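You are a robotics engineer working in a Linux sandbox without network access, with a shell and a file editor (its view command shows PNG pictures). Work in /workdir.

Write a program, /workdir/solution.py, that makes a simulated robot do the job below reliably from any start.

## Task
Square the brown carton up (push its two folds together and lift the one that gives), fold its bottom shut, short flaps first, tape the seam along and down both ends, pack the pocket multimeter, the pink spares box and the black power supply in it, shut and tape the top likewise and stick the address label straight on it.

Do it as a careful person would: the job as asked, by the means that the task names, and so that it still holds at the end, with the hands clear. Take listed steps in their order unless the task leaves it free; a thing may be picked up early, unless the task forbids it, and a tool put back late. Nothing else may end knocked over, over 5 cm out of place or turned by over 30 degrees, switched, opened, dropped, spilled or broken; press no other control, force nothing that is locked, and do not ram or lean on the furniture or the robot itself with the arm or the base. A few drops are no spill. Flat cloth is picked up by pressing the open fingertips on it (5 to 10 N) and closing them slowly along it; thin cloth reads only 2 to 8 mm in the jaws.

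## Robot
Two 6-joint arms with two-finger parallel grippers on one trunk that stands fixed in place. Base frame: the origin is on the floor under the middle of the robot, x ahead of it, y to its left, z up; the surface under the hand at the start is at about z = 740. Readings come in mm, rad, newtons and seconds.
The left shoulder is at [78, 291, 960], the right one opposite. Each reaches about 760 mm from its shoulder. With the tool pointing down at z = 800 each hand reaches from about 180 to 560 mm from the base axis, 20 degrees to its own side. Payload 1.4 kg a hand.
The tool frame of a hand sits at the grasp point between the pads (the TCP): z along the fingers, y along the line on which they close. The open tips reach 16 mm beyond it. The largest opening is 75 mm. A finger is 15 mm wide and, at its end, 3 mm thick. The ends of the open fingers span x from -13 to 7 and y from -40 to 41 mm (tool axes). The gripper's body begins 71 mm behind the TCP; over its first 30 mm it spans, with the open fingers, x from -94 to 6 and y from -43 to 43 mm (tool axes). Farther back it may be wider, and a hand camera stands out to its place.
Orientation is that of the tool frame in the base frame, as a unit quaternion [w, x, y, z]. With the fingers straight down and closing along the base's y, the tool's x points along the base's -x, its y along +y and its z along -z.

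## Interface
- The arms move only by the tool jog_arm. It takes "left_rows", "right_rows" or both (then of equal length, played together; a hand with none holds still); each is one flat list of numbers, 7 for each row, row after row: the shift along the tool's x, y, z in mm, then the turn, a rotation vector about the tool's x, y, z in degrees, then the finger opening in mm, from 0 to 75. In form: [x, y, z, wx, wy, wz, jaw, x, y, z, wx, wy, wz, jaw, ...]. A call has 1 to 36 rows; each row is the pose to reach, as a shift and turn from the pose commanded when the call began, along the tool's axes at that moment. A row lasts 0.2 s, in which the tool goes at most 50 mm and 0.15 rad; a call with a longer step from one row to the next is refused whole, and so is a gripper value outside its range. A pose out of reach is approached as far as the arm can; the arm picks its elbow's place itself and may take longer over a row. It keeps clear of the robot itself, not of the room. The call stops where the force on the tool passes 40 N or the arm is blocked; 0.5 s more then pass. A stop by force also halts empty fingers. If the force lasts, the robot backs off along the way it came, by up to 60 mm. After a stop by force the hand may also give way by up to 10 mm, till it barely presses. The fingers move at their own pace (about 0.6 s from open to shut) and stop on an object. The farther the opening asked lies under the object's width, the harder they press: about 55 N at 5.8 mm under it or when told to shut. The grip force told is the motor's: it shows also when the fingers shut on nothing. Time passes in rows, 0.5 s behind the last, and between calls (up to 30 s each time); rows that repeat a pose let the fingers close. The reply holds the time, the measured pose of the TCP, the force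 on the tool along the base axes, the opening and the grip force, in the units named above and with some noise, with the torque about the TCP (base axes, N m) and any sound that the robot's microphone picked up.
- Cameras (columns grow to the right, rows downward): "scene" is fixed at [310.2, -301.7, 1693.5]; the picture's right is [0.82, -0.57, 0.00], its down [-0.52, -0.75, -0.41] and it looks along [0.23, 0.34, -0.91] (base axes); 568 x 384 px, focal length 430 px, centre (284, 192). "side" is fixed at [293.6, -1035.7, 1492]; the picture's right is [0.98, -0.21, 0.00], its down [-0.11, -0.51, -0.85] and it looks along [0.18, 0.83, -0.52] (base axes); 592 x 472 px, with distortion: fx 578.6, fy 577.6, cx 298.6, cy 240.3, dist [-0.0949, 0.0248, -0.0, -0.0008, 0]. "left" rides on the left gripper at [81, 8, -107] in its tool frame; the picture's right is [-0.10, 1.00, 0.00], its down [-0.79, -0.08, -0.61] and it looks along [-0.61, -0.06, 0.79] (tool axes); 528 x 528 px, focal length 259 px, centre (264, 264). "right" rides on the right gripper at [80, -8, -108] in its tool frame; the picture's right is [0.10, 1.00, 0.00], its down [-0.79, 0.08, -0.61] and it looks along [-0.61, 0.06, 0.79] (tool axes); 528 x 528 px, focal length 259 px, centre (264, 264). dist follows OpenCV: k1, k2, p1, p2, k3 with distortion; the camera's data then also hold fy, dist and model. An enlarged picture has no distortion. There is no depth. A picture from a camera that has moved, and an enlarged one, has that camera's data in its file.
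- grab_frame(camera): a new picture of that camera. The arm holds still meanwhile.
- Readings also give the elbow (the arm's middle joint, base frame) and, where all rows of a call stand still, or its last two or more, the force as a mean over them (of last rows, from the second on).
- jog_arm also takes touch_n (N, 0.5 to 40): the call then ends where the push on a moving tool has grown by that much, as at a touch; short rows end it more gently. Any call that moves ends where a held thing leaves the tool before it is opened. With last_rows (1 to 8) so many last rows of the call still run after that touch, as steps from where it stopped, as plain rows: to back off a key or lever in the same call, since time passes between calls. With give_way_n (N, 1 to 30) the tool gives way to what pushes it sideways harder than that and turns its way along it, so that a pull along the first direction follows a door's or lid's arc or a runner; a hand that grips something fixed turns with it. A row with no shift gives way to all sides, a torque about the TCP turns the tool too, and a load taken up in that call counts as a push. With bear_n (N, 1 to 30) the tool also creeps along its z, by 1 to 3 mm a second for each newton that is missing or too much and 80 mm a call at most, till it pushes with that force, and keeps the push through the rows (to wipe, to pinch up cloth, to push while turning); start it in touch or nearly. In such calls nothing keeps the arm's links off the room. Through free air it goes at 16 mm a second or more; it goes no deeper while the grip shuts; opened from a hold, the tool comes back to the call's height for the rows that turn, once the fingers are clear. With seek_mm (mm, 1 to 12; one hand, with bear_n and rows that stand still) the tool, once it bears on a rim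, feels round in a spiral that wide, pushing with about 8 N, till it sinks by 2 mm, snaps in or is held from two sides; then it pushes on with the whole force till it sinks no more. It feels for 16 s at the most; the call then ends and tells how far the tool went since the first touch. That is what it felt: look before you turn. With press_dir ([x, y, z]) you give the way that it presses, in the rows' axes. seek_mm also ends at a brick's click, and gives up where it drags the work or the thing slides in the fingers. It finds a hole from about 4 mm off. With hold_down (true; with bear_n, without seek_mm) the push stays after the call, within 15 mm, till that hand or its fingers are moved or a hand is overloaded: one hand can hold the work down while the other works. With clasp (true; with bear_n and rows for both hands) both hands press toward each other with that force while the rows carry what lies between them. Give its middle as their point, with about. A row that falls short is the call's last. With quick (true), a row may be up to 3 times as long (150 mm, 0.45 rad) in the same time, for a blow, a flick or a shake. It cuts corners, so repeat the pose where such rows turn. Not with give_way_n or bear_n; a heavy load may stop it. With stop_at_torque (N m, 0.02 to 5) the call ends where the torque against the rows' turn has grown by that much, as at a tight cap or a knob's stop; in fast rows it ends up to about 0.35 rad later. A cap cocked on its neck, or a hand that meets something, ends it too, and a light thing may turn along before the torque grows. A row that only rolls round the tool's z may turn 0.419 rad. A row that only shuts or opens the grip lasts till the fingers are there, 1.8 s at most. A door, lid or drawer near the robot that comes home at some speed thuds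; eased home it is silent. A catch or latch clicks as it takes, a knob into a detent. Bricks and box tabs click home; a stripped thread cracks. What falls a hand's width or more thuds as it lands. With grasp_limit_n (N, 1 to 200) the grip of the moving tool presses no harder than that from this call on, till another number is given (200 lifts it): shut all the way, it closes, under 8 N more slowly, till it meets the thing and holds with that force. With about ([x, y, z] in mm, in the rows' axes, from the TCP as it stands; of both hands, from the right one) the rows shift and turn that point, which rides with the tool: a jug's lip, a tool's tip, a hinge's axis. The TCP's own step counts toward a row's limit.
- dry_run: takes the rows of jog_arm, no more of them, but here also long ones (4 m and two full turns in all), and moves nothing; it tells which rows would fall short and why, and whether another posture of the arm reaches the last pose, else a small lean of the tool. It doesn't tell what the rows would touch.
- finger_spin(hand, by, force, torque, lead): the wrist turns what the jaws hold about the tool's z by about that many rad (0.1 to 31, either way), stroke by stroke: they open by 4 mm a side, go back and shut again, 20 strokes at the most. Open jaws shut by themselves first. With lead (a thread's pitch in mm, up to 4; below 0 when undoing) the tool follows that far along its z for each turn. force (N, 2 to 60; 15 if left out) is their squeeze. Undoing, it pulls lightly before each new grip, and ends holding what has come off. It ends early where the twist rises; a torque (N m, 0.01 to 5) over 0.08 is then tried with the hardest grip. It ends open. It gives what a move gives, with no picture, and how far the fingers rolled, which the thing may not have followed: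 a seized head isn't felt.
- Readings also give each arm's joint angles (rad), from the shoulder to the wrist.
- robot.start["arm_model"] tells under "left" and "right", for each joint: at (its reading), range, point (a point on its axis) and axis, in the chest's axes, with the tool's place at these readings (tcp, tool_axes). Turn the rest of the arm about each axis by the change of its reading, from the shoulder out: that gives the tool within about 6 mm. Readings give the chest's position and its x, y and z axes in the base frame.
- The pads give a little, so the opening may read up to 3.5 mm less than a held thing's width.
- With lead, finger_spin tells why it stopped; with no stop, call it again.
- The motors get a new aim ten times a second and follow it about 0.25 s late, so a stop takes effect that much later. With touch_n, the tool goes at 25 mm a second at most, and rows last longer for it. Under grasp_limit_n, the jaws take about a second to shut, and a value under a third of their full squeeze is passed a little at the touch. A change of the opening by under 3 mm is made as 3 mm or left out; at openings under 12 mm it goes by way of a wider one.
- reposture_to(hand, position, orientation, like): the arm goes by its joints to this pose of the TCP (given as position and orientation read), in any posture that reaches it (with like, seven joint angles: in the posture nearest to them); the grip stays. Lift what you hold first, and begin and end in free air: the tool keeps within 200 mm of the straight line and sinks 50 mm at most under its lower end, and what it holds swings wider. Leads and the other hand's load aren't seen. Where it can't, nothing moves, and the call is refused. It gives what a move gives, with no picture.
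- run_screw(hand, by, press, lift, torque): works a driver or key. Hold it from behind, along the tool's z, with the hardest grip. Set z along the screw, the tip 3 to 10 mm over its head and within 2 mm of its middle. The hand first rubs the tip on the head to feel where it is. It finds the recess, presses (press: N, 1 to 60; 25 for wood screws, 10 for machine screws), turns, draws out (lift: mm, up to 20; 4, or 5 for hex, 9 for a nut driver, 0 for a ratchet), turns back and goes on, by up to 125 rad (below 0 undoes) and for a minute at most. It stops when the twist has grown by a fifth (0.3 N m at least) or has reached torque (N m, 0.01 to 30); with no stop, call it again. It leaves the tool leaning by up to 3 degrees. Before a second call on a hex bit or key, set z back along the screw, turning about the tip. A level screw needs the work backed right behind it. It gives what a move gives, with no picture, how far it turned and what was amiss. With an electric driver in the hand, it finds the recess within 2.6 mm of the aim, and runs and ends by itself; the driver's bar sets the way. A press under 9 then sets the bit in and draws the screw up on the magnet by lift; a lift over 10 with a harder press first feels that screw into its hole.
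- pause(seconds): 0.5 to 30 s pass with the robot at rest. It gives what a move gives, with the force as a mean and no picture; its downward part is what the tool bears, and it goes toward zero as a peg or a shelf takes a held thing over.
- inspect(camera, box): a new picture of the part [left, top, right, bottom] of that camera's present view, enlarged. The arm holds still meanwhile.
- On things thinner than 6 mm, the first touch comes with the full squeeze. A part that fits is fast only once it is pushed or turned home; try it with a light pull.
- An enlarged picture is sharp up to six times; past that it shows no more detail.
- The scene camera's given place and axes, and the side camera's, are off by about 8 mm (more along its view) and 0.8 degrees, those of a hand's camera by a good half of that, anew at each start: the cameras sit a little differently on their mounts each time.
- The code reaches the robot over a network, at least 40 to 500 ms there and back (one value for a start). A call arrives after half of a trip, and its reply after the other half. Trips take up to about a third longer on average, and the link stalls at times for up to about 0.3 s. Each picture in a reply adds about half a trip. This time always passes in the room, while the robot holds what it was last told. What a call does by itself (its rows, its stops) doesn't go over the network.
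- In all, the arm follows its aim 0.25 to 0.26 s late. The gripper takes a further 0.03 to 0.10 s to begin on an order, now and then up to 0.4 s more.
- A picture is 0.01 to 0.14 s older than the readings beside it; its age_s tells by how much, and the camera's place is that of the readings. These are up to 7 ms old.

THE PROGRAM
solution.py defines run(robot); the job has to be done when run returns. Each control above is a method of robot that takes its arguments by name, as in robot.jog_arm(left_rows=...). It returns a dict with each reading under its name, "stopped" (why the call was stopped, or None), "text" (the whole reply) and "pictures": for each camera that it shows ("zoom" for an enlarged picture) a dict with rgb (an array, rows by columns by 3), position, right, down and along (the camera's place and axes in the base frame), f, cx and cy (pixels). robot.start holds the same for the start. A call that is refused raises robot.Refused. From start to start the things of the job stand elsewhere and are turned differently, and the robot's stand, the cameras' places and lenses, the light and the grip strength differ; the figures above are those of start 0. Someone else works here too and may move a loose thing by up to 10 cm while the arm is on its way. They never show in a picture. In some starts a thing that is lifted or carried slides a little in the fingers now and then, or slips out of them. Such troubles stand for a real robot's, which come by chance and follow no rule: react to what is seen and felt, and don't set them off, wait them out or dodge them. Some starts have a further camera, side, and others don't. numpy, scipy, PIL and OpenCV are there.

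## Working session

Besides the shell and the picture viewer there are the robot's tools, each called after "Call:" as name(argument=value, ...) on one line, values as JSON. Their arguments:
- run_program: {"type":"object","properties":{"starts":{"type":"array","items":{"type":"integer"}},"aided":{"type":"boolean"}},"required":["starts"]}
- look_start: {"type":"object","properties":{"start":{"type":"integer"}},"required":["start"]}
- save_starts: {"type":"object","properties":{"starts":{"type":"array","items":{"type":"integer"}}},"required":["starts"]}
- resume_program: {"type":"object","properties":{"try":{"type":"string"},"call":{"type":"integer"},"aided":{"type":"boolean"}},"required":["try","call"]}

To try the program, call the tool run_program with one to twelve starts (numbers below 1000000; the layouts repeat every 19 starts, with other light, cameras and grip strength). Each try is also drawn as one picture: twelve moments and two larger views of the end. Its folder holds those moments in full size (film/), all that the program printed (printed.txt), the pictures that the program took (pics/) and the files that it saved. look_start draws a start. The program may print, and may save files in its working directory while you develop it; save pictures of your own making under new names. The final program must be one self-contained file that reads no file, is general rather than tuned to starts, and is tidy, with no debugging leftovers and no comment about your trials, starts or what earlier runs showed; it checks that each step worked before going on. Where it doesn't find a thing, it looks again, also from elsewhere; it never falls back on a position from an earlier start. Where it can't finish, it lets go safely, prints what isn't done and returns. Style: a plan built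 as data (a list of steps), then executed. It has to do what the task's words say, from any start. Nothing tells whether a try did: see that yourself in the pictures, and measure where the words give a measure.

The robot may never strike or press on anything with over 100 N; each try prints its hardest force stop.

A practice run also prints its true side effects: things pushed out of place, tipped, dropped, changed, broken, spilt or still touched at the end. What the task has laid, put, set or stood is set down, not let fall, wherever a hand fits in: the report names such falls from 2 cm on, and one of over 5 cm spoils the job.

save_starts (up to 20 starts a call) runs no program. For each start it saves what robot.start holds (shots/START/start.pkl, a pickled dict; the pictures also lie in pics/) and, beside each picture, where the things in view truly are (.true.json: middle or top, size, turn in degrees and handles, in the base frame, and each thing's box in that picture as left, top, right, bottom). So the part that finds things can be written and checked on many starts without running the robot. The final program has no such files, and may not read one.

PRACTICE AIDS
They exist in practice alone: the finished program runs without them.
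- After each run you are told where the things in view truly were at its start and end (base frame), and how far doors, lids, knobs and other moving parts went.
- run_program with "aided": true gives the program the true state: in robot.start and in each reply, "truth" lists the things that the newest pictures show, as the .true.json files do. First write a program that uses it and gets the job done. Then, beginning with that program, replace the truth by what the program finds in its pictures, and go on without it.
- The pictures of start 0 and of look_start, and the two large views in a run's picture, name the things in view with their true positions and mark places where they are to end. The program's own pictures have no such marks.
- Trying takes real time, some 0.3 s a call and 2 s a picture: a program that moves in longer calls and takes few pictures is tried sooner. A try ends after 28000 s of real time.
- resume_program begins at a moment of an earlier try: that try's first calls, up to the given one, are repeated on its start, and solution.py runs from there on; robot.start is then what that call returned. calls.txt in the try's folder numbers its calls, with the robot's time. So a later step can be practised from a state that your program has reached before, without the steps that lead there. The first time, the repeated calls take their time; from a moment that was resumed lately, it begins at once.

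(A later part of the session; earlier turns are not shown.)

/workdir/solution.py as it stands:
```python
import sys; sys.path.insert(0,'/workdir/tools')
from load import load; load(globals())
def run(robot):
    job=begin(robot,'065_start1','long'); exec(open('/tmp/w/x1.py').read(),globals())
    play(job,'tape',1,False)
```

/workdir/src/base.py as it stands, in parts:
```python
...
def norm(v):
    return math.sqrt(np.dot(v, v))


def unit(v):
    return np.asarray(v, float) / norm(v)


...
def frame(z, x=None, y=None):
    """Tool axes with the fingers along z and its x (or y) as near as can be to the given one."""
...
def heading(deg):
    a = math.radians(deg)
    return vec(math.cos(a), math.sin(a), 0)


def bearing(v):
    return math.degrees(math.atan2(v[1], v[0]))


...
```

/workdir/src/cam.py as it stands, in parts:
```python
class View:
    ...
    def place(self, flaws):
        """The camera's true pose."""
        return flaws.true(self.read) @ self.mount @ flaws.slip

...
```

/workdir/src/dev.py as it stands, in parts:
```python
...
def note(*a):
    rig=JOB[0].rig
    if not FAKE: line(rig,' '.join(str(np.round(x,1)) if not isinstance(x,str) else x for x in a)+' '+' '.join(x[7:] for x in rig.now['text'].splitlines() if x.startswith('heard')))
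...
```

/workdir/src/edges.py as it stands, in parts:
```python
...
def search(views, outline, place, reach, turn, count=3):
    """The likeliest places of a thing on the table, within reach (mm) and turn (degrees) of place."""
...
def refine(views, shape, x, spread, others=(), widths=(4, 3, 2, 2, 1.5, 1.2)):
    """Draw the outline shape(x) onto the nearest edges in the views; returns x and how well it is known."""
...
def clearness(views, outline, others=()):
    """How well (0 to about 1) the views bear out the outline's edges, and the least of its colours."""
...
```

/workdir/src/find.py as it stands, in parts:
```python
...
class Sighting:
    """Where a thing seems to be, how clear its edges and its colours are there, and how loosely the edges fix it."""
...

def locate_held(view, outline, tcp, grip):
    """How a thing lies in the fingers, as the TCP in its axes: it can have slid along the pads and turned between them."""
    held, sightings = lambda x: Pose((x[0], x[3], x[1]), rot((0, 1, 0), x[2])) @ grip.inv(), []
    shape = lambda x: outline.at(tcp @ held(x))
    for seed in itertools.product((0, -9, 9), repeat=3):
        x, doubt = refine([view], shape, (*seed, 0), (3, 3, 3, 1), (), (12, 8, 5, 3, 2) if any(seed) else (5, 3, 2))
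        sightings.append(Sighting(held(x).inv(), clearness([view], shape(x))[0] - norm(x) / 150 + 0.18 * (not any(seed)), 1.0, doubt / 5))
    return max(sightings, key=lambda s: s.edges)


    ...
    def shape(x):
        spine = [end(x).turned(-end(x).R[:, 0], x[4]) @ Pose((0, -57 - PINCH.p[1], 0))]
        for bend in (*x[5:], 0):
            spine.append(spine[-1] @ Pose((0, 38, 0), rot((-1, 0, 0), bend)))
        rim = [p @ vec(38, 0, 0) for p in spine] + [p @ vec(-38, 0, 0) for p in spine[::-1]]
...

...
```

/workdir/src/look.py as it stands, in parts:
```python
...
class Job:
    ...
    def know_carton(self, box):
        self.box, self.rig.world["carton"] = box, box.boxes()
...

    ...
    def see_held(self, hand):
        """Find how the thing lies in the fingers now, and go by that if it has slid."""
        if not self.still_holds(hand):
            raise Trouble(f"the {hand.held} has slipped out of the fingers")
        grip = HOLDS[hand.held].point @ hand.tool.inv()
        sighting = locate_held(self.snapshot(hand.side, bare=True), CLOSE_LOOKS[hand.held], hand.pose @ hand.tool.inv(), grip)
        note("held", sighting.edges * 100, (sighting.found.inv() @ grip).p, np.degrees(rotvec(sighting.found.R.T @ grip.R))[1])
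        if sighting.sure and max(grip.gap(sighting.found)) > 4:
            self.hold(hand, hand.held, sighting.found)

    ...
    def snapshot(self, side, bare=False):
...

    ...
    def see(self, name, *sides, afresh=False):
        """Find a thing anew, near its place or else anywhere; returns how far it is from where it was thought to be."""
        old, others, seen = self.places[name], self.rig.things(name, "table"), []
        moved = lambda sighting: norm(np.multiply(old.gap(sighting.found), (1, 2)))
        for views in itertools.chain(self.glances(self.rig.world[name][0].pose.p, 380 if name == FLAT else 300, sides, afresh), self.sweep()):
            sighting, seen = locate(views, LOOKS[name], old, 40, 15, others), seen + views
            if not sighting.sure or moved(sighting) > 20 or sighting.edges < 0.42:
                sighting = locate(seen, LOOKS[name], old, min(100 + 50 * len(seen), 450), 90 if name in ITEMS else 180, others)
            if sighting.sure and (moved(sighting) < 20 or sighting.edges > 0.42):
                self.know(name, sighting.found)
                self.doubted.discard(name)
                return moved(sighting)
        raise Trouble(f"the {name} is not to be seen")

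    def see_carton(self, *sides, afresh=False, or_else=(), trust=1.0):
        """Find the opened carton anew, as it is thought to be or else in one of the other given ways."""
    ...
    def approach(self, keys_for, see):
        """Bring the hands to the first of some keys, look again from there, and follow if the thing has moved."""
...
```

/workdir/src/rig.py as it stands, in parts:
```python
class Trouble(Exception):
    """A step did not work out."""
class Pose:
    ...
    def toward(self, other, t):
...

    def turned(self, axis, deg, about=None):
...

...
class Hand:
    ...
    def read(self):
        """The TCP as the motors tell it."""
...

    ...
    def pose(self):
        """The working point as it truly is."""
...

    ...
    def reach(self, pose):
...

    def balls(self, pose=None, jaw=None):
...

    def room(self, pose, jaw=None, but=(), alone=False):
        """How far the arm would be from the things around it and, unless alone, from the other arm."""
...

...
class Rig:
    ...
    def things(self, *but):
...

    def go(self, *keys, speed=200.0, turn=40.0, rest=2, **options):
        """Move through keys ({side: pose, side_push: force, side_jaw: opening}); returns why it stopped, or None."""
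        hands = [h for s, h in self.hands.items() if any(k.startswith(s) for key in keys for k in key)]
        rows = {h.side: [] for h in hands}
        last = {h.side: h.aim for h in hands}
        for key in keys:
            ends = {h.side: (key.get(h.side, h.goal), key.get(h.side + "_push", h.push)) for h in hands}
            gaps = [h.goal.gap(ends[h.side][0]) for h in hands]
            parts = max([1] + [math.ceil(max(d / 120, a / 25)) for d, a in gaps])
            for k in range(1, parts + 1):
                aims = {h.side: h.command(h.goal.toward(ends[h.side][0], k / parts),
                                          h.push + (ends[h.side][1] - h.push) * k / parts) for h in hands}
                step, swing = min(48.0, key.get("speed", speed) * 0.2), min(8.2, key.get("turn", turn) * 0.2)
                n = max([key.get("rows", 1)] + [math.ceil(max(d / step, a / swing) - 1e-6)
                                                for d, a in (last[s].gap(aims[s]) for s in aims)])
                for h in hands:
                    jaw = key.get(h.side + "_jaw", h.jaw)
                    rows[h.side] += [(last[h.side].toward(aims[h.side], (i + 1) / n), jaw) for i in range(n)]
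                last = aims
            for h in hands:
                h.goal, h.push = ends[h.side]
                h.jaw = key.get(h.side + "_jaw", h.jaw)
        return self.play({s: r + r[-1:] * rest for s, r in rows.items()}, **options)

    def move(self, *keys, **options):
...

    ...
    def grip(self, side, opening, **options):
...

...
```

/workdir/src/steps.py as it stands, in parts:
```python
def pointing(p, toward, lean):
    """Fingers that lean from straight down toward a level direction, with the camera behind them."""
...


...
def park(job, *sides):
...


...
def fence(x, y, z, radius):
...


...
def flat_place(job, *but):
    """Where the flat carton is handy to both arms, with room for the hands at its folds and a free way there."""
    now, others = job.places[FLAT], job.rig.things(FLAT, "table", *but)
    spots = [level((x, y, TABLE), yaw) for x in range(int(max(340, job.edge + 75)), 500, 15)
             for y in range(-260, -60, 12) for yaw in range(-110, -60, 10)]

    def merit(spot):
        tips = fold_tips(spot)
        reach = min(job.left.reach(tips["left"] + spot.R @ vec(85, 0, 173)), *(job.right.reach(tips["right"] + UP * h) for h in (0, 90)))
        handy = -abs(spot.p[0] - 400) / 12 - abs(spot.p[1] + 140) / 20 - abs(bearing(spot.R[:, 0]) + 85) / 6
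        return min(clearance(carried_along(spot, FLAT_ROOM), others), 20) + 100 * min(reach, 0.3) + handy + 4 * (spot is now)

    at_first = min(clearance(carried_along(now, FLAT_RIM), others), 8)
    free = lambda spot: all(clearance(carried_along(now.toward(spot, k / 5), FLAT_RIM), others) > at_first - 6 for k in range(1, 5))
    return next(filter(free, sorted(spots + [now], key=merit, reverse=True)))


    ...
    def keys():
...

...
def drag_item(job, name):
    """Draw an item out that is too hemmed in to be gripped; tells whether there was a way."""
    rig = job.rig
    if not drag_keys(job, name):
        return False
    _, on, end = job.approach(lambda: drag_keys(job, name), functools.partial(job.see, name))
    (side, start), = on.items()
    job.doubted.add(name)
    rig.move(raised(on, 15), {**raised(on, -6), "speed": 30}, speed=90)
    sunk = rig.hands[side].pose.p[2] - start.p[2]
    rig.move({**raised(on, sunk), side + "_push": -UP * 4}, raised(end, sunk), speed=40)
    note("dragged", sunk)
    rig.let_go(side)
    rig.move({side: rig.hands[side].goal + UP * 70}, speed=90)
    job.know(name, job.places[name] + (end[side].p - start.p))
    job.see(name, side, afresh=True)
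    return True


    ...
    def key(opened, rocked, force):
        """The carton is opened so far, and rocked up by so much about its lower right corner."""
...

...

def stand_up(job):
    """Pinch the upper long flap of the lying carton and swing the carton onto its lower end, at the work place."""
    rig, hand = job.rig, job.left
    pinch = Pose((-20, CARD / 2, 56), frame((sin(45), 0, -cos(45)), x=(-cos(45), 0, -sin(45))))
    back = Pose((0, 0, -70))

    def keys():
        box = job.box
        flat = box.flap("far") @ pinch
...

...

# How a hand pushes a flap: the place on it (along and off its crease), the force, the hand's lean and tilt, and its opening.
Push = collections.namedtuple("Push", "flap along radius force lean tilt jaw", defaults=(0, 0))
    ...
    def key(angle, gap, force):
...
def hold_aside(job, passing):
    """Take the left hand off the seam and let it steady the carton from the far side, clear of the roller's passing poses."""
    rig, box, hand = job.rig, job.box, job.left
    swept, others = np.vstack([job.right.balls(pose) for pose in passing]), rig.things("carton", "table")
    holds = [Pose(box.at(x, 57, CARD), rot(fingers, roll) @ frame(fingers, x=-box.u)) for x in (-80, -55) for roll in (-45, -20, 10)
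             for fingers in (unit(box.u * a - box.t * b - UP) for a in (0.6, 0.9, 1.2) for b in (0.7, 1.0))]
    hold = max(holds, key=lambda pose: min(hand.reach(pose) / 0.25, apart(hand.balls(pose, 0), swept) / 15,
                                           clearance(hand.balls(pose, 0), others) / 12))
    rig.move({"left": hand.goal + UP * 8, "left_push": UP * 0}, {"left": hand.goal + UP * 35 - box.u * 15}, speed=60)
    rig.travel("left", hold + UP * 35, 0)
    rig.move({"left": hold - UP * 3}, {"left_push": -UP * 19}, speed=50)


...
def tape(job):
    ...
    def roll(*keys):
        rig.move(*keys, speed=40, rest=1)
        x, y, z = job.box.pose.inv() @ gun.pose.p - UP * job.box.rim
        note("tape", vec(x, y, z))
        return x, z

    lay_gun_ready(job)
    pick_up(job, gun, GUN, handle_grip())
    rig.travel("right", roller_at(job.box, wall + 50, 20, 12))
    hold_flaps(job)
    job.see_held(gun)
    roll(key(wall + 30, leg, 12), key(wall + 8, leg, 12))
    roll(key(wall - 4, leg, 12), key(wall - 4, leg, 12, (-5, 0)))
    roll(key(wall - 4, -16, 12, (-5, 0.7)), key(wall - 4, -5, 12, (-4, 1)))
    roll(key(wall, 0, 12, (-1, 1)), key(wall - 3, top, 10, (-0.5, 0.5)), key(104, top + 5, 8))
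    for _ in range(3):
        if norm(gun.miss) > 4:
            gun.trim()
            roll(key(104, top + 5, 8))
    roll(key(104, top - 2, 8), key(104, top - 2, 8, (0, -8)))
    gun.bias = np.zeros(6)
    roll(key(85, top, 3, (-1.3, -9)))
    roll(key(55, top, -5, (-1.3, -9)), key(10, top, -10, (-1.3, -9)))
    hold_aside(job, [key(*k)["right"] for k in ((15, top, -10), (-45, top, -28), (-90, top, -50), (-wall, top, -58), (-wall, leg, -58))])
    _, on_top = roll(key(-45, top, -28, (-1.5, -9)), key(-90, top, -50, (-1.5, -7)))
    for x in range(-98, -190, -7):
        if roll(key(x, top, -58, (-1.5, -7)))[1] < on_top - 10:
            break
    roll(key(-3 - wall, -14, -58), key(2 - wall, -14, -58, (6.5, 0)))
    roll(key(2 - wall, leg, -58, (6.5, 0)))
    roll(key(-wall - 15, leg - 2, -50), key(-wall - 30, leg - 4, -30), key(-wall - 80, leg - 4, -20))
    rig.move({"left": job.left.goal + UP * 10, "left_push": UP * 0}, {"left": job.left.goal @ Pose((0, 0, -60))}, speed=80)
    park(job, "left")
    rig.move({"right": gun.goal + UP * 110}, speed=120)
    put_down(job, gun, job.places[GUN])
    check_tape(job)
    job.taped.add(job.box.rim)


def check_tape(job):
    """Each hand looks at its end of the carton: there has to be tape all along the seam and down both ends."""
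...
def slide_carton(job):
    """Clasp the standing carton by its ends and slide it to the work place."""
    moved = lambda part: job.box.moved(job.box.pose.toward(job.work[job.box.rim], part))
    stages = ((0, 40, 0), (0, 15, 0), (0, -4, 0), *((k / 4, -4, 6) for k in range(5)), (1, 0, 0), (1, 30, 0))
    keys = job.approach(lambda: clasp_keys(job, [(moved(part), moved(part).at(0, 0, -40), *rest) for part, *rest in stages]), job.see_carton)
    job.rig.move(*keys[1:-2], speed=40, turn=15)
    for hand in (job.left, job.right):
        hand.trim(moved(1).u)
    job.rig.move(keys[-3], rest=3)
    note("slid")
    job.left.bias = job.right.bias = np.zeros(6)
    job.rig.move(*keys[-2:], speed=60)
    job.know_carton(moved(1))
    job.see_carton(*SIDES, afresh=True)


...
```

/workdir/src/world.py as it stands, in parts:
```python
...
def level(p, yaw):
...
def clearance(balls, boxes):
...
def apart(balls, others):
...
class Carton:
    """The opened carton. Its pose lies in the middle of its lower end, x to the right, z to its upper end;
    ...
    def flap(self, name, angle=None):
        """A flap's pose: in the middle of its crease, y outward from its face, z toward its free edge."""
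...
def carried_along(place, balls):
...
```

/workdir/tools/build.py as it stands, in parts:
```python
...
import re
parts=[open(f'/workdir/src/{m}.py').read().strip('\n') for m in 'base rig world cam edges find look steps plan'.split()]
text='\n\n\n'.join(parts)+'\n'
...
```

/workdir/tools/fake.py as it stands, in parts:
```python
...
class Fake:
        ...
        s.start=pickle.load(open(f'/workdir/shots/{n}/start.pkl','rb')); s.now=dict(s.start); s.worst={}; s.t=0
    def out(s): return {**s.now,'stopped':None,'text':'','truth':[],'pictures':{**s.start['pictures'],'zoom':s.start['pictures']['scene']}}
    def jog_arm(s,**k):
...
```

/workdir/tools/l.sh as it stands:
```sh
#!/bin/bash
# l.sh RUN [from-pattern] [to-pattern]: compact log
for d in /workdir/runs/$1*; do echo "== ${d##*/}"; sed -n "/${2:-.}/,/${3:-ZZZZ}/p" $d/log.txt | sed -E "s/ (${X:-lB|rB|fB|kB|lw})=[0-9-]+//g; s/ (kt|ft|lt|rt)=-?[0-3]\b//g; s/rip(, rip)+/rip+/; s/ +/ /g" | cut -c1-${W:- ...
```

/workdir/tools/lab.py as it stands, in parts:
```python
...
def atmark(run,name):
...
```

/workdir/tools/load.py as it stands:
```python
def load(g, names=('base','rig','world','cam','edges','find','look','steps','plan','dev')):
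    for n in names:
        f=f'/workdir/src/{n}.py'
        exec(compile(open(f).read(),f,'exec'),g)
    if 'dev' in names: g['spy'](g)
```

```bash
cd /workdir; cat src/edges.py; sed -n 1,75p src/cam.py
```

```text
COLOURS = {"yellow": ((0.0, -0.65, 0.05), (0.12, 0.35, 0.45)), "pink": ((0.13, 0.31, 0.15), (0.1, 0.12, 0.4)),
           "black": ((-0.15, 0.27, -0.75), (0.12, 0.17, 0.4)), "white": ((-0.21, 0.29, 0.5), (0.12, 0.14, 0.3)),
           "orange": ((0.17, -0.4, -0.05), (0.12, 0.22, 0.4)), "blue": ((-0.52, 0.62, -0.2), (0.22, 0.22, 0.45)),
           "wood": ((0.0, 0.0, 0.0), (0.06, 0.12, 0.45))}
PIXEL = 2.0


class Outline:
    """What a thing looks like: points on the edges of boxes and on further lines, and points of known colour."""

    def __init__(self, boxes=(), lines=(), step=14.0, **colours):
        lines = list(lines)
        for box in boxes:
            for axis in np.nonzero(box.half > 4)[0]:
                for corner in itertools.product(*[(1,) if k == axis else (-1, 1) for k in range(3)]):
                    lines.append(box.pose @ (box.half * corner * [(1, 1, 1), 1 - 2 * np.eye(3)[axis]]))
        counts = [max(1, int(norm(b - a) / step + 0.371)) for a, b in lines]
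        self.boxes, self.colours = list(boxes), {name: np.array(points, float) for name, points in colours.items()}
        self.points = np.vstack([a + np.outer((np.arange(n) + 0.5) / n, b - a) for (a, b), n in zip(lines, counts)])
        self.ways = np.repeat([unit(b - a) for a, b in lines], counts, axis=0)

    def at(self, place):
        moved = copy.copy(self)
        moved.points, moved.ways = place @ self.points, self.ways @ place.R.T
        moved.boxes = [b.at(place) for b in self.boxes]
        moved.colours = {name: place @ points for name, points in self.colours.items()}
        return moved


def loop(points):
    points = np.array(points, float)
    return list(zip(points, np.roll(points, 1, axis=0)))


def circle(centre, radius, n):
    return [centre + heading(360 * k / n) * radius for k in range(n)]


def rectangle(x, y, z):
    return [(x / 2, y / 2, z), (-x / 2, y / 2, z), (-x / 2, -y / 2, z), (x / 2, -y / 2, z)]


def border(x, y, z):
    return [a + (b - a) * f for a, b in loop(rectangle(x, y, z)) for f in (0, 0.25, 0.5, 0.75)]


def in_sight(points, eye, boxes):
    """Which of the points no box hides from the eye."""
    seen = np.ones(len(points), bool)
    for box in boxes:
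        start, half = box.pose.inv() @ eye, np.maximum(box.half - 0.3, 0.01)
        along = (points - eye) @ box.pose.R + 1e-9
        a, b = (-half - start) / along, (half - start) / along
        seen &= np.minimum(a, b).max(1) > np.minimum(np.maximum(a, b).min(1), 1)
    return seen


def edge_map(shade, free):
    """How clear an edge runs through each pixel (0 to about 1), as a vector at twice the angle of its normal."""
    gx, gy = (cv2.Sobel(shade, -1, *d) / 8 for d in ((1, 0), (0, 1)))
    xx, xy, yy = (np.mean(a * b, -1) for a, b in ((gx, gx), (gx, gy), (gy, gy)))
    grain = 5 * np.median((xx + yy)[free > 0]) + 0.008 ** 2
    return np.dstack([xx - yy, 2 * xy]) * (0.7 / grain / (1 + (xx + yy) / grain) ** 0.9 * free)[..., None].astype(np.float32)


def doubled(normal):
    return np.stack([normal[..., 0] ** 2 - normal[..., 1] ** 2, 2 * normal[..., 0] * normal[..., 1]], -1)


def likeness(shade, colour):
    """How well (0 to 1) shades, measured against the table top, go with a colour."""
    red, green, blue = np.moveaxis(shade, -1, 0)
    middle, spread = np.float32(COLOURS[colour])
    return np.exp(-np.sum(((np.stack([red - green, blue - green, green], -1) - middle) / spread) ** 2, -1) ** 2 / 4)


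def plan(views, low, size, z, colours=(), edges=False):
    """Maps of colours and edges on a level grid (rows along y); near and steep views count most."""
    x, y = np.meshgrid(*(low[k] + PIXEL * np.arange(size[k]) for k in (0, 1)))
    grid, maps, total = np.dstack([x, y, np.full(x.shape, z)]), {}, 1e-3
    for view in views:
        uv = view.project(grid)
        free = view.pick(uv, view.free)
        if free.sum() > 50:
            shade, height = view.sample(uv, view.shade), view.pose.p[2] - z
            weight = np.float32(free * (300 * height ** 2 / np.sum((grid - view.pose.p) ** 2, -1) ** 1.5) ** 2)
            found = {colour: likeness(shade, colour)[..., None] for colour in colours}
            if edges:
                sharp = edge_map(shade, free)
                found["edges"] = 2 * (cv2.GaussianBlur(sharp, (0, 0), 1) - cv2.GaussianBlur(sharp, (0, 0), 5))
            maps = {name: maps.get(name, 0) + m * weight[..., None] for name, m in found.items()}
            total = total + weight[..., None]
    return {name: m / total for name, m in maps.items()}


def search(views, outline, place, reach, turn, count=3):
    """The likeliest places of a thing on the table, within reach (mm) and turn (degrees) of place."""
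    there = outline.at(place)
    seen = np.mean([in_sight(there.points, v.pose.p, there.boxes) for v in views], axis=0) > 0.4
    seen = np.nonzero(seen & (np.abs(there.ways[:, 2]) < 0.1))[0]
    seen = seen[::1 + len(seen) // 160]
    marks = [("edges", p, w, 1 / len(seen)) for p, w in zip(outline.points[seen], outline.ways[seen])]
    marks += [(name, p, None, 1 / len(ps) / len(outline.colours)) for name, ps in outline.colours.items() for p in ps]
    radius = max(norm(p[:2]) for _, p, _, _ in marks)
    rim, size = int(radius / PIXEL) + 2, np.broadcast_to(np.int32(np.array(reach) * 2 / PIXEL + 1), 2)
    low, storey = place.p[:2] - np.array(reach), lambda p: 5 * round(p[2] / 5)
    maps = {}
    for z in {storey(p) for _, p, _, _ in marks}:
        names = {name for name, p, _, _ in marks if storey(p) == z}
        maps[z] = plan(views, low - rim * PIXEL, size + 2 * rim, TABLE + z, names - {"edges"}, "edges" in names)
    found = []
    for yaw in bearing(place.R[:, 0]) + np.linspace(-turn, turn, 1 + 2 * math.ceil(turn * radius / 380)):
        R, score = rot(UP, yaw), np.zeros(size[::-1], np.float32)
        for name, p, way, weight in marks:
            if name in maps[storey(p)]:
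                i, j = np.rint((R @ p)[:2] / PIXEL).astype(int) + rim
                part = maps[storey(p)][name][j:j + size[1], i:i + size[0]]
                for k, factor in enumerate([1] if way is None else -doubled(R @ way)):
                    score += part[..., k] * np.float32(weight * factor)
        j, i = np.unravel_index(score.argmax(), score.shape)
        found.append((score[j, i], level((*low + PIXEL * vec(i, j), TABLE), yaw)))
    best = []
    for _, spot in sorted(found, key=lambda f: -f[0]):
        if all(max(np.divide(spot.gap(b), (10, 8))) > 1 for b in best):
            best.append(spot)
    return best[:count]


def refine(views, shape, x, spread, others=(), widths=(4, 3, 2, 2, 1.5, 1.2)):
    """Draw the outline shape(x) onto the nearest edges in the views; returns x and how well it is known."""
    x, first, spread = np.array(x, float), np.array(x, float), np.array(spread, float)
    for width in widths:
        outline, offsets, rows = shape(x), np.linspace(-2.5, 2.5, 31) * width, [np.zeros((0, len(x) + 1))]
        moves = np.array([shape(x + step * 0.01).points - outline.points for step in np.diag(spread)])
        for view in views:
            k = view.shows(outline.points, [*outline.boxes, *others])
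            if k.any():
                uv, normal, strength = view.edges_near(outline.points[k], outline.ways[k], offsets)
                weight = np.maximum(strength, 0) ** 2 * np.exp(-0.5 * (offsets / width) ** 2) + 1e-9
                near = weight * (np.abs(offsets - offsets[weight.argmax(1), None]) < 1.3)
                slopes = np.sum((view.project(outline.points[k] + moves[:, k]) - uv) * normal, -1).T / 0.01
                rows.append(np.column_stack([slopes, near @ offsets / near.sum(1)]) * np.sqrt(weight.max(1))[:, None] / width)
        J, r = np.vstack(rows)[:, :-1], np.vstack(rows)[:, -1]
        doubt = np.linalg.inv(J.T @ J + np.eye(len(x)))
        x += spread * (doubt @ (J.T @ r - (x - first) / spread))
    return x, spread * np.sqrt(np.diag(doubt))


def clearness(views, outline, others=()):
    """How well (0 to about 1) the views bear out the outline's edges, and the least of its colours."""
    edges, colours = [np.zeros(10)], {name: [np.zeros(1)] for name in outline.colours}
    for view in views:
        k = view.shows(outline.points, [*outline.boxes, *others])
        if k.any():
            strength = view.edges_near(outline.points[k], outline.ways[k], vec(-0.8, 0, 0.8, -7, -5, 5, 7))[2]
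            edges.append(strength[:, :3].max(1) - np.maximum(strength[:, 3:].mean(1), 0))
        for name, points in outline.colours.items():
            shade = view.sample(view.project(points)[None], view.shade)[0]
            colours[name].append(likeness(shade, name)[view.shows(points, others)])
    return np.mean(np.concatenate(edges)), min([np.mean(np.concatenate(c)) for c in colours.values()], default=1.0)
class View:
    """A picture of a hand's camera: pose.R has the picture's right, down and along as columns."""

    def __init__(self, pic, side, read, true, slip, balls, boxes):
        self.rgb, self.side, self.read = pic["rgb"], side, read
        self.f, self.centre = pic["f"], vec(pic["cx"], pic["cy"]) - 0.5
        axes = np.column_stack([pic["right"], pic["down"], pic["along"]])
        self.mount = read.inv() @ Pose(pic["position"], Rotation.from_matrix(axes).as_matrix())
        self.pose = true @ self.mount @ slip
        self.free = np.ones(self.rgb.shape[:2], np.uint8)
        for (x, y, z), r in zip(self.pose.inv() @ balls[:, :3], balls[:, 3]):
            if z > r + 25:
                radius = self.f * (r + 8) * norm((x, y, z)) / z ** 2
                cv2.circle(self.free, tuple(int(c) for c in self.centre + self.f * vec(x, y) / z), int(min(radius, 400)), 0, -1)
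        self.free[:3], self.free[-3:], self.free[:, :3], self.free[:, -3:] = 0, 0, 0, 0
        shade = np.log(cv2.GaussianBlur(self.rgb.astype(np.float32), (0, 0), 0.8) + 8)
        self.shade, self.edges = shade - self.wood(shade, boxes), edge_map(shade, self.free)

    def wood(self, shade, boxes):
        """The shade that the table top has in this picture, where the boxes do not hide it."""
        points = np.array([(x, y, TABLE) for x in range(330, 620, 12) for y in range(-650, 300, 12)], float)
        seen = self.pick(self.project(points), shade)[self.shows(points, boxes)]
        seen = seen if len(seen) > 40 else shade[self.free > 0]
        woody = np.all(np.abs(np.diff(seen) + (0.3, 0.38)) < (0.2, 0.28), axis=1)
        return np.median(seen[woody] if woody.sum() > 20 else seen, axis=0)

    def place(self, flaws):
        """The camera's true pose."""
        return flaws.true(self.read) @ self.mount @ flaws.slip

    def project(self, points):
        q = (np.asarray(points, float) - self.pose.p) @ self.pose.R
        return q[..., :2] / np.maximum(q[..., 2:], 1.0) * self.f + self.centre

    def rays(self, uv):
        """Unit rays through these pixels, in the camera's axes."""
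        xy = (np.asarray(uv, float) - self.centre) / self.f
        rays = np.concatenate([xy, np.ones_like(xy[..., :1])], -1)
        return rays / np.linalg.norm(rays, axis=-1, keepdims=True)

    def pick(self, uv, image):
        """An image's nearest pixels."""
        h, w = image.shape[:2]
        return image[np.clip(uv[..., 1] + 0.5, 0, h - 1).astype(int), np.clip(uv[..., 0] + 0.5, 0, w - 1).astype(int)]

    def sample(self, uv, image):
        """An image's values between pixels; uv is a table of places."""
        uv = np.asarray(uv, np.float32)
        return cv2.remap(image, uv[..., 0], uv[..., 1], cv2.INTER_LINEAR, borderMode=cv2.BORDER_REPLICATE)

    def shows(self, points, boxes):
        return (self.pick(self.project(points), self.free) > 0) & in_sight(points, self.pose.p, boxes)

    def edges_near(self, points, ways, offsets):
        """The pixels and normals of points on lines, and how clear an edge runs beside each, by offset."""
        uv = self.project(points)
        along = self.project(points + ways) - uv
        normal = along[:, ::-1] * (1, -1) / (np.linalg.norm(along, axis=1, keepdims=True) + 1e-9)
        found = self.sample(uv[:, None] + normal[:, None] * offsets[:, None], self.edges)
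        return uv, normal, np.sum(found * doubled(normal)[:, None], -1)


def feature_tracks(views):
    """Points that at least three views show: for each sighting the view, the point and the ray."""
    sift, rays, marks, links = cv2.SIFT_create(1500, contrastThreshold=0.025, enable_precise_upscale=True), [], [], []
    for view in views:
        spots, described = sift.detectAndCompute(cv2.cvtColor(view.rgb, cv2.COLOR_RGB2GRAY), view.free)
        rays.append(view.rays(np.reshape([s.pt for s in spots], (-1, 2))))
        marks.append(np.sqrt(described / described.sum(1, keepdims=True)) if spots else np.zeros((0, 128)))
    first = np.cumsum([0] + [len(r) for r in rays])
    for i, j in itertools.combinations([k for k, r in enumerate(rays) if len(r) > 20], 2):
        alike = marks[i] @ marks[j].T
        b, (second, best) = alike.argmax(1), np.partition(alike, -2, axis=1)[:, -2:].T
        a = np.nonzero((alike.argmax(0)[b] == np.arange(len(b))) & (1 - best < 0.62 * (1 - second)))[0]
        normal = np.cross(rays[i][a] @ views[i].pose.R.T, rays[j][b[a]] @ views[j].pose.R.T)
```

```bash
cd /workdir; W=170 tools/l.sh 065_start2 'MARK long call' 'MARK tape call'; W=170 tools/l.sh 065_start2 'MARK long2 call' 'MARK tape2 call'
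```

```text
== 065_start2
MARK long call 237 t=619
 see gun p74 e0.77 c0.20 d0.1 moved [0.3 0.2] err [ 1.5 -2.4] 0.6
took tape gun 21.8 lm-1,-1,1 F1,0,0 rm0,2,-1 F-2,2,1 C 359 -210 864 -54 90
held 86.8 [ 0.1 0.1 -1.6] -0.8 lm-1,-1,1 F1,0,0 rm-2,1,-2 F1,-1,-6 C 359 -210 864 -54 90
 see box p76 e0.46 d0.2 moved [2.7 0.2] err [-3. 0.9] -0.0 skew 2/3 [93 88 53 52] 1s
held 93.4 [-0.4 0. 5.4] 3.2 lm-7,7,-8 F-3,5,22 rm-1,0,2 F1,0,-4 C 359 -209 864 -54 90
tape [132.4 1.4 -48.2] lm-7,7,-8 F-4,4,22 rm0,2,3 F3,-1,-4 C 359 -209 864 -54 90
tape [126.7 1.9 -49.8] rip lm-7,7,-8 F-3,5,22 rm5,-3,1 F4,-6,-4 C 359 -209 864 -54 90
tape [125.2 1.2 -2.5] rip lm-7,7,-8 F-3,4,22 rm3,-2,2 F2,-4,-5 C 359 -209 864 -54 90
tape [102.3 1.3 24. ] lm-7,7,-8 F-4,5,22 rm0,2,3 F1,0,-4 C 359 -209 864 -54 90
tape [104.7 0.2 20.6] lm-7,7,-8 F-3,5,22 rm1,0,0 F0,-1,-4 C 359 -209 864 -54 90
tape [106.4 -0.6 13.2] rip lm-7,7,-8 F-3,5,22 rm1,-2,0 F0,0,4 C 359 -209 864 -54 90
tape [73.6 -4.6 13.7] rip lm-7,7,-8 F-4,4,22 rm-10,7,-2 F2,-1,5 C 359 -209 864 -54 90
tape [ 4.3 0.6 14.1] rip+ lm-7,7,-8 F-3,4,22 rm-3,5,-1 F2,-1,7 C 359 -209 864 -54 90
tape [-100.6 0.1 13.2] rip+ lm-4,-2,1 F0,2,24 rm-6,9,-2 F0,-1,2 C 358 -210 864 -54 90
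tape [-107. 2.5 13. ] lm-4,-2,1 F-1,1,25 rm-3,9,-3 F1,-5,2 C 358 -210 864 -54 90
tape [-134. 3. -9.] lm-4,-1,1 F-1,1,23 rm-15,25,-24 F-1,1,-4 C 358 -210 864 -54 90
tape [-123.6 -3.4 -12.1] rip lm-4,-2,1 F-1,1,24 rm-3,-2,2 F-6,6,-3 C 358 -210 864 -54 90
tape [-124. -2. -47.8] rip lm-4,-2,1 F-1,2,24 rm-2,-1,3 F-4,5,-2 C 358 -210 864 -54 90
tape [-207.9 1.8 -50.2] lm-4,-2,1 F0,1,24 rm0,3,5 F-1,-1,-5 C 358 -210 864 -54 90
held 87.0 [-0.2 0.1 -0.1] 0.0 lm-2,1,1 F0,0,0 rm-1,1,-1 F4,-4,-4 C 358 -210 864 -54 90
 see gun p79 e0.76 c0.30 d0.1 moved [6.5 0.2] err [-0.2 -2.9] 0.7
 see box p80 e0.51 d0.1 moved [4.2 0.3] err [ 0.6 -1.3] -0.3 skew 2/3 [90 90 90 90] 1s
orange [8.6 8.4 8.3 8.2 8. 8. 7.7 7.8 7.7 7.6 7.5 7. 6.5 5.6 5. ] [9.4 9.1 9.7] [5.5 5.1 4.6] lm2,-1,0 F-1,1,0 rm-2,3,-1 F2,-2,-1 C 358 -210 864 -54 90
MARK tape call 286 t=748
== 065_start2
MARK long2 call 498 t=1281
 see gun p141 e0.78 c0.22 d0.1 moved [0.6 0.1] err [ 0.4 -2.9] 0.6
took tape gun 21.8 lm0,-3,-2 F1,0,0 rm2,1,1 F1,-1,1 kt=51 ft=53 lt=89 rt=89 C 504 -118 790 -59 90
held 89.0 [-0.3 -0.2 -0.2] -0.6 lm0,-3,-2 F1,0,0 rm1,2,-3 F1,0,-6 kt=51 ft=53 lt=89 rt=89 C 504 -118 790 -59 90
 see box p143 e0.36 d0.3 moved [3.4 0.1] err [-4.5 1.7] -0.4 skew -3/2 [89 88 51 53] kt=51 ft=53 lt=89 rt=89 1s
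held 93.7 [-0.7 -0.3 6.4] 3.2 lm-8,8,-7 F-4,4,24 rm-1,2,2 F2,-1,-4 kt=90 ft=90 lt=90 rt=90 C 503 -117 790 -59 90
tape [132.8 -0.5 -42.7] lm-8,8,-7 F-4,4,24 rm-1,0,3 F2,-1,-6 kt=90 ft=90 lt=90 rt=90 C 503 -117 790 -59 90
tape [128.5 2.9 -44. ] rip lm-8,8,-7 F-4,4,24 rm6,-5,2 F3,-6,-2 kt=90 ft=90 lt=90 rt=90 C 503 -117 790 -59 90
tape [127. 2.7 -3.1] rip lm-8,8,-7 F-2,3,24 rm5,-3,2 F3,-3,-5 kt=90 ft=90 lt=90 rt=90 C 503 -117 790 -59 90
tape [102.6 1.2 23.2] rip lm-8,8,-7 F-3,5,24 rm0,2,3 F2,0,-4 kt=90 ft=90 lt=90 rt=90 C 503 -118 790 -59 90
tape [103. -2.4 11.6] lm-8,7,-7 F-4,4,23 rm-3,0,-2 F-3,1,4 kt=90 ft=90 lt=90 rt=90 C 503 -118 790 -59 90
tape [73.2 -5.5 12.2] rip lm-8,7,-7 F-4,5,24 rm-11,7,-3 F1,-2,3 kt=90 ft=90 lt=90 rt=90 C 503 -118 790 -59 90
tape [ 1.7 -4.4 12.5] rip+ lm-8,7,-7 F-4,5,23 rm-8,5,-3 F1,0,8 kt=90 ft=90 lt=90 rt=90 C 503 -118 790 -59 90
tape [-102.3 3.1 10.9] rip+ lm-3,-1,0 F0,1,23 rm-4,12,-5 F-2,-4,4 kt=90 ft=90 lt=90 rt=90 C 503 -118 790 -59 90
tape [-108.2 3.7 10.4] lm-3,-1,0 F0,0,23 rm-2,11,-5 F0,-3,3 kt=90 ft=90 lt=90 rt=90 C 503 -118 790 -59 90
tape [-131.6 3.5 -7. ] lm-3,-1,0 F-1,0,23 rm-10,25,-22 F0,-2,-3 kt=90 ft=90 lt=90 rt=90 C 503 -118 790 -59 90
tape [-121.2 -3.9 -9.9] rip lm-3,-1,0 F-1,1,23 rm-2,-4,4 F-4,8,-5 kt=90 ft=90 lt=90 rt=90 C 503 -118 790 -59 90
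tape [-121.5 -3.4 -41.4] rip lm-3,-1,0 F0,1,24 rm-2,-3,5 F-4,5,-2 kt=90 ft=90 lt=90 rt=90 C 503 -118 790 -59 90
tape [-206.8 0.8 -46.1] lm-3,-1,0 F0,0,24 rm0,1,4 F1,1,-6 kt=90 ft=90 lt=90 rt=90 C 503 -118 790 -59 90
held 88.9 [ 0. 0.2 -0.2] 0.2 lm0,-1,-1 F1,0,1 rm1,-1,2 F-6,6,-5 kt=90 ft=90 lt=90 rt=90 C 503 -118 790 -59 90
 see gun p146 e0.77 c0.28 d0.2 moved [5.2 1.4] err [ 0.6 -2. ] 1.0
 see box p147 e0.37 d0.1 moved [6.1 0.2] err [ 0.8 -1.1] -0.6 skew -3/2 [90 90 90 90] kt=90 ft=90 lt=90 rt=90 1s
orange [8.4 8.3 8.5 8.6 8.5 8.8 8.6 8.5 8.6 8.2 7.9 8. 7.6 7.5 7.2] [nan nan nan] [4.8 4.3 4.7] lm1,-3,-1 F-1,0,0 rm-2,2,0 F3,-3,-2 kt=90 ft=90 lt=90 rt=90 C 503 -118 790
 see box p151 e0.33 d0.2 moved [1.4 0.5] err [ 2.2 -1.5] -1.0 skew -2/2 [90 90 90 90] kt=90 ft=90 lt=90 rt=90 1s
orange [8.4 8.3 8.5 8.6 8.5 8.8 8.6 8.5 8.6 8.3 8.1 8.1 7.9 7.8 7.7] [nan nan nan] [5.8 5.9 5.6] lm1,-3,0 F0,0,0 rm-1,2,2 F-1,1,1 kt=90 ft=90 lt=90 rt=90 C 503 -118 790 -
 see box p155 e0.34 d0.1 moved [1.4 0.3] err [ 0.8 -1.8] -0.8 skew -3/2 [90 90 90 90] kt=90 ft=90 lt=90 rt=90 1s
orange [8.4 8.3 8.5 8.6 8.5 8.8 8.6 8.5 8.6 8.3 8.1 8.1 7.9 7.8 7.7] [nan nan nan] [5.8 5.9 5.6] lm0,-2,3 F-2,0,1 rm-1,2,0 F1,-1,-2 kt=90 ft=90 lt=90 rt=90 C 503 -118 790
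MARK tape2 call 558 t=1423
```

```bash
cd /workdir; cp -r src old/src_065; python3 - <<'EOF'
import re
def sub(f,a,b,n=1):
    s=open(f).read(); assert s.count(a)>=1,(f,a); assert n==0 or s.count(a)==n,(f,a,s.count(a)); open(f,'w').write(s.replace(a,b))
L,F,W,S,R,P=('src/'+x+'.py' for x in 'look find world steps rig plan'.split())
# 1
sub(L,'''        moved = lambda sighting: norm(np.multiply(old.gap(sighting.found), (1, 2)))
''','''        moved, clear = lambda sighting: norm(np.multiply(old.gap(sighting.found), (1, 2))), 0.3 if name == FLAT else 0.42
''')
sub(L,'sighting.edges < 0.42:','sighting.edges < clear:'); sub(L,'sighting.edges > 0.42):','sighting.edges > clear):')
# 2
sub(F,'def locate_held(view, outline, tcp, grip):','def locate_held(view, outline, tcp, grip, spread):')
sub(F,'''    for seed in itertools.product((0, -9, 9), repeat=3):
        x, doubt = refine([view], shape, (*seed, 0), (3, 3, 3, 1), (), (12, 8, 5, 3, 2) if any(seed) else (5, 3, 2))
        sightings.append(Sighting(held(x).inv(), clearness([view], shape(x))[0] - norm(x) / 150 + 0.18 * (not any(seed)), 1.0, doubt / 5))
''','''    for seed in itertools.product((0, -3, 3), repeat=3):
        x, doubt = refine([view], shape, vec(*seed, 0) * spread, spread, (), (12, 8, 5, 3, 2) if any(seed) else (5, 3, 2))
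        likely = 0.18 * (not any(seed)) - norm(x / spread) / 50
        sightings.append(Sighting(held(x).inv(), clearness([view], shape(x))[0] + likely, 1.0, doubt / 5))
''')
sub(L,'''        sighting = locate_held(self.snapshot(hand.side, bare=True), CLOSE_LOOKS[hand.held], hand.pose @ hand.tool.inv(), grip)
''','''        spread = (3, 0.5 if hand.held == GUN else 3, 3, 1)
        sighting = locate_held(self.snapshot(hand.side, bare=True), CLOSE_LOOKS[hand.held], hand.pose @ hand.tool.inv(), grip, spread)
''')
sub(L,'max(grip.gap(sighting.found)) > 4:','max(np.divide(grip.gap(sighting.found), (3, 2))) > 1:')
# 3
sub(S,'''    holds = [Pose(box.at(x, 57, CARD), rot(fingers, roll) @ frame(fingers, x=-box.u)) for x in (-80, -55) for roll in (-45, -20, 10)
             for fingers in (unit(box.u * a - box.t * b - UP) for a in (0.6, 0.9, 1.2) for b in (0.7, 1.0))]
    hold = max(holds, key=lambda pose: min(hand.reach(pose) / 0.25, apart(hand.balls(pose, 0), swept) / 15,
                                           clearance(hand.balls(pose, 0), others) / 12))
''','''    holds = [pointing(box.at(x, 57, CARD), heading(bearing(box.u) + askew), lean) @ level((0, 0, 0), roll)
             for roll in (0, -6, 6, -12) for lean in (50, 56, 63) for x in (-82, -55) for askew in (-45, -30, -60)]
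    hold = max(holds, key=lambda pose: min(hand.reach(pose) / 0.25, apart(hand.balls(pose, 0), swept) / 15,
                                           clearance(hand.balls(pose, 0), others) / 12, 1.2))
    note("aside", box.pose.inv() @ hold.p, hold.R[:, 1] @ UP, hand.reach(hold) * 10, apart(hand.balls(hold, 0), swept), clearance(hand.balls(hold, 0), others))
''')
sub(S,'{"left_push": -UP * 19}','{"left_push": -UP * 16}')
sub(S,'(6.5, 0)','(6, 0)',2)
sub(S,'''(-wall, leg, -58))])
''','''(-wall, leg, -58))])
''')
# 4
sub(R,'''    def go(self, *keys''','''    def heard(self, sound):
        return bool(re.search(rf"^heard.*\\b{sound}\\b", self.now["text"], re.MULTILINE))

    def go(self, *keys''')
EOF
python3 - <<'EOF'
import pickle,glob
exec(open('/workdir/tools/lab.py').read())
for f in glob.glob('/workdir/runs/065_start2/mark_*.pkl'):
    m=pickle.load(open(f,'rb'))
print(list(m['now'].keys())); print(m['now']['text'][:900])
EOF
grep -h -i -m3 'heard' /workdir/runs/065_start2/calls.txt | cut -c1-200; head -c 400 /workdir/runs/065_start2/calls.txt
```

```text
['stopped', 'text', 'clock', 'left_position', 'left_orientation', 'left_force', 'left_mean force', 'left_wrist_torque', 'left_grip_width', 'left_finger_force', 'left_joint angles', 'left_elbow', 'right_position', 'right_orientation', 'right_force', 'right_mean force', 'right_wrist_torque', 'right_grip_width', 'right_finger_force', 'right_joint angles', 'right_elbow', "right joints allow a turn about the tool's z of", 'chest position', 'chest axes', 'truth']
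clock: 1185.8
left_position: [326.4, -55.8, 996.4]
left_orientation: [0.365, 0.859, 0.239, 0.269]
left_force: [0.4, 0.3, -0.5]
left_mean force: [0.61, -0.32, -0.95]
left_wrist_torque: [0.0, 0.01, 0.0]
left_grip_width: 21.8
left_finger_force: 0.1
left_joint angles: [1.168, 0.056, 0.0, 2.14, 0.068, 1.97, -1.621]
left_elbow: [74.0, 268.0, 1223.9]
right_position: [377.3, -193.0, 1019.7]
right_orientation: [0.142, -0.079, 0.982, 0.101]
right_force: [-0.2, -0.2, -1.5]
right_mean force: [0.13, 0.14, -1.19]
right_wrist_torque: [0.0, -0.02, -0.01]
right_grip_width: 75.1
right_finger_force: 0.0
right_joint angles: [0.236, 0.122, 0.0, 1.541, 1.164, 1.417, 0.099]
right_elbow: [111.0, -288.0, 1222.0]
right joints allow a turn about the tool's z of: [1.92, -2.269]
chest position: [-0.1, -0.1, 960.1]
chest axes: [[1.0, 0.0, 0.0], [0.0, 1.0, 0.0], [0.0, 0.0, 1.0]]
1 2.2 s jog_arm
2 6.9 s jog_arm
3 11.1 s jog_arm
4 11.2 s grab_frame
5 16.5 s jog_arm
6 16.6 s grab_frame
7 23.1 s jog_arm
8 23.2 s grab_frame
9 26.8 s jog_arm
10 26.9 s grab_frame
11 30.0 s jog_arm
12 30.1 s grab_frame
13 36.0 s jog_arm
14 36.1 s grab_frame
15 38.4 s jog_arm
16 38.5 s grab_frame
17 42.0 s jog_arm
18 42.1 s grab_frame
19 45.2 s jog_arm
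20 45.4 s grab_frame
21 49.2 s jog_arm
22 49.
```

```bash
cd /workdir; cat > /tmp/w/ed.py <<'EOF'
def sub(f,a,b,n=1):
    s=open(f).read(); assert s.count(a)>=1,(f,a); assert n==0 or s.count(a)==n,(f,a,s.count(a)); open(f,'w').write(s.replace(a,b))
def between(f,a,b,new):
    s=open(f).read(); assert s.count(a)==1,(f,a,s.count(a)); i=s.index(a); j=s.index(b,i); open(f,'w').write(s[:i]+new+s[j:])
L,F,W,S,R,P,D=('/workdir/src/'+x+'.py' for x in 'look find world steps rig plan dev'.split())
EOF
python3 - <<'EOF'
exec(open('/tmp/w/ed.py').read())
between(S,'def stand_up(job):','# How a hand pushes a flap','''def flap_pinch(along, radius, swing):
    """The TCP in a flap's axes; the fingers come over its free edge, swung toward its left end."""
    return Pose((along, CARD / 2, radius), frame((sin(swing), 0, -cos(swing)), x=(-cos(swing), 0, -sin(swing))))


def carrying(job, pinch):
    """Poses of the far flap by which the carton, however it droops from the pinch, gets to the work place clear of other things."""
    box, hand, others = job.box, job.left, job.rig.things("carton", "table")
    start, end = box.flap("far"), Carton(job.work[box.rim], box.rim).flap("far")
    walls = carried_along(start.inv() @ box.pose, np.vstack([fence(LONG + 8, WIDE + 8, z, 2) for z in (0, 45, 90)]))
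    middle = start + UP * 45 if box.stands else start.toward(end, 0.53)
    middle.p[2] = max(middle.p[2], TABLE + math.hypot(box.rim, WIDE) * (not box.stands) + 14)

    def way(lift, back, tilt):
        above, detour = end.turned(end.R[:, 0], tilt) + UP * 45, UP * lift - end.R[:, 1] * back
        return [middle + detour, above + detour, above, end + UP * 15, end]

    def merit(detour):
        flaps = [a.toward(b, k / 3) for a, b in zip([start] + way(*detour), way(*detour)) for k in (1, 2, 3)]
        swept = np.vstack([carried_along(f.turned(f.R[:, 0], droop, f @ pinch.p), walls) for f in flaps[:-2] for droop in (-8, 12)])
        arm = min(min(hand.reach(f @ pinch) * 80, hand.room(f @ pinch, 0, ("carton",), True)) for f in flaps[2::3])
        return min(clearance(swept, others), arm, 15) - norm(np.subtract(detour, (0, 0, 15))) / 30

    best = max(itertools.product((0, 30, 60, 90), (0, 30, 60), (15, 0, -12)), key=merit)
    note("carry", vec(*best), merit(best), merit((0, 0, 15)))
    return [flap @ pinch for flap in way(*best)]


def stand_up(job):
    """Pinch the far long flap of the empty carton, and swing or carry the carton onto its lower end, at the work place."""
    rig, hand, back, pinches = job.rig, job.left, Pose((0, 0, -70)), []

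    def keys():
        box = job.box
        for swing, tilt in itertools.product((45, 58), (0,) if box.stands else (15, 20, 25, 30, 35)):
            pinches.append(flap_pinch(-20, 56, swing))
            flat = box.flap("far") @ pinches[-1]
            entry, tipped = flat.turned(-box.u, tilt), flat.turned(-box.u, tilt, box.pose @ vec(0, -WIDE / 2, 0))
            if hand.room(entry @ back, 45, alone=True) > 12 and hand.reach(entry) > 0.25:
                return [{"left": entry @ back, "left_jaw": 45}, {"left": entry}, {"left": tipped, "left_jaw": 0}]

    park(job, "right")
    hand.use(ORIGIN)
    _, entry, tipped = job.approach(keys, job.see_carton)
    *way, end = carrying(job, pinches[-1])
    rig.move(entry, speed=80)
    rig.move(tipped, speed=50, rest=5, grasp_limit_n=20)
    note("pinch", hand.width)
    box = job.box
    del rig.world["carton"]
    rig.move(*[{"left": pose} for pose in way], speed=80, turn=25)
    rig.move({"left": end - UP * 2}, speed=30)
    note("down", hand.width)
    rig.move({"left": end}, {"left_jaw": 30, "rows": 3}, {"left": end @ Pose((0, 0, -80))}, speed=80)
    hand.use(TIP)
    job.know_carton(Carton(job.work[box.rim], box.rim, box.skew, **box.folded))
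    job.see_carton(*SIDES, afresh=True)


''')
sub(S,'''    rig = job.rig
    pinch = Pose((-78, CARD / 2, 45), frame((sin(65), 0, -cos(65)), x=(-cos(65), 0, -sin(65))))
    back = Pose((0, 0, -70))
''','''    rig, pinch, back = job.rig, flap_pinch(-78, 45, 65), Pose((0, 0, -70))
''')
sub(S,'''    """Clasp the standing carton by its ends and slide it to the work place."""
''','''    """Bring the standing carton to the work place: while it is empty and open by its far flap, else clasped by its ends."""
    if not job.packed and job.box.folded["far"] < 12:
        return stand_up(job)
''')
sub(S,'range(int(max(340, job.edge + 75)), 500, 15)','range(int(max(375, job.edge + 75)), 500, 15)')
sub(S,'''handy = -abs(spot.p[0] - 400) / 12 -''','''handy = min(spot.p[0] - 370, 0) - abs(spot.p[0] - 400) / 12 -''')
# tape
sub(S,'''        x, y, z = job.box.pose.inv() @ gun.pose.p - UP * job.box.rim
        note("tape", vec(x, y, z))
        return x, z
''','''        note("tape", job.box.pose.inv() @ gun.pose.p - UP * job.box.rim)
''')
sub(S,'''    roll(key(wall, 0, 12, (-1, 1)),''','''    if not rig.heard("rip"):
        raise Trouble("the tape does not take on the right end")
    roll(key(wall, 0, 12, (-1, 1)),''')
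sub(S,'''    _, on_top = roll(key(-45, top, -28, (-1.5, -9)), key(-90, top, -50, (-1.5, -7)))
    for x in range(-98, -190, -7):
        if roll(key(x, top, -58, (-1.5, -7)))[1] < on_top - 10:
            break
''','''    job.see_held(gun)
    roll(key(-45, top, -28, (-1.5, -9)), key(-90, top, -50, (-1.5, -7)))
    on_top = gun.pose.p[2]
    for x in range(-98, -190, -7):
        roll(key(x, top, -58, (-1.5, -7)))
        if gun.pose.p[2] < on_top - 10:
            break
''')
sub(S,'''    roll(key(2 - wall, leg, -58, (6, 0)))
''','''    roll(key(2 - wall, leg, -58, (6, 0)))
    unrolled = rig.heard("rip")
''')
sub(S,'''    check_tape(job)
    job.taped''','''    if not unrolled:
        raise Trouble("the tape did not take on the left end")
    check_tape(job)
    job.taped''')
sub('/workdir/tools/fake.py',"'text':''","'text':'heard: rip'")
EOF
python3 - <<'EOF'
exec(open('/workdir/tools/lab.py').read())
import time
note=lambda *a:print(*a)
for run in ['065_start%d'%k for k in (1,2,3,4,5,6,8)]:
  for mk in ('square','up'):
    try: job=atmark(run,mk)
    except Exception as e: continue
    job.left.use(ORIGIN); t=time.time(); print(run,mk,job.box.place.p[:2],round(bearing(job.box.u)),end=' '); carrying(job,flap_pinch(-20,56,45))
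print(time.time()-t)
EOF
```

```text
065_start1 square [ 387.8 -137.8] -97 carry [0. 0. 0.] 14.20488732397289 -0.046750650852497966
065_start2 square [ 412.  -129.8] -92 carry [ 0.  0. 15.] 15.0 15.0
065_start2 up [ 468.4 -149. ] -58 carry [ 0.  0. 15.] 15.0 15.0
065_start3 square [ 368.7 -172.6] -93 carry [0. 0. 0.] 14.5 12.632121548249433
065_start3 up [ 460.1 -155.8] -60 carry [ 0.  0. 15.] 15.0 15.0
065_start4 square [ 333.5 -190.9] -90 carry [  0.   0. -12.] -3.0566949193609445 -18.63377328548679
065_start5 square [ 374.7 -212.9] -81 carry [  0.   0. -12.] 1.7235178256760215 -21.678081655389583
065_start5 up [ 472.1 -152.2] -58 carry [  0.   0. -12.] -0.8726098924059228 -15.50370837853594
065_start6 square [ 391.2 -166.1] -85 carry [0. 0. 0.] -2.107281626305685 -7.177925659263671
065_start6 up [ 450.2 -159.1] -58 carry [ 0.  0. 15.] 0.023125800289250265 0.023125800289250265
065_start8 square [ 404.3 -123.9] -92 carry [ 0.  0. 15.] 15.0 15.0
065_start8 up [ 467.5 -149.5] -58 carry [ 0.  0. 15.] 15.0 15.0
0.3282737731933594
```

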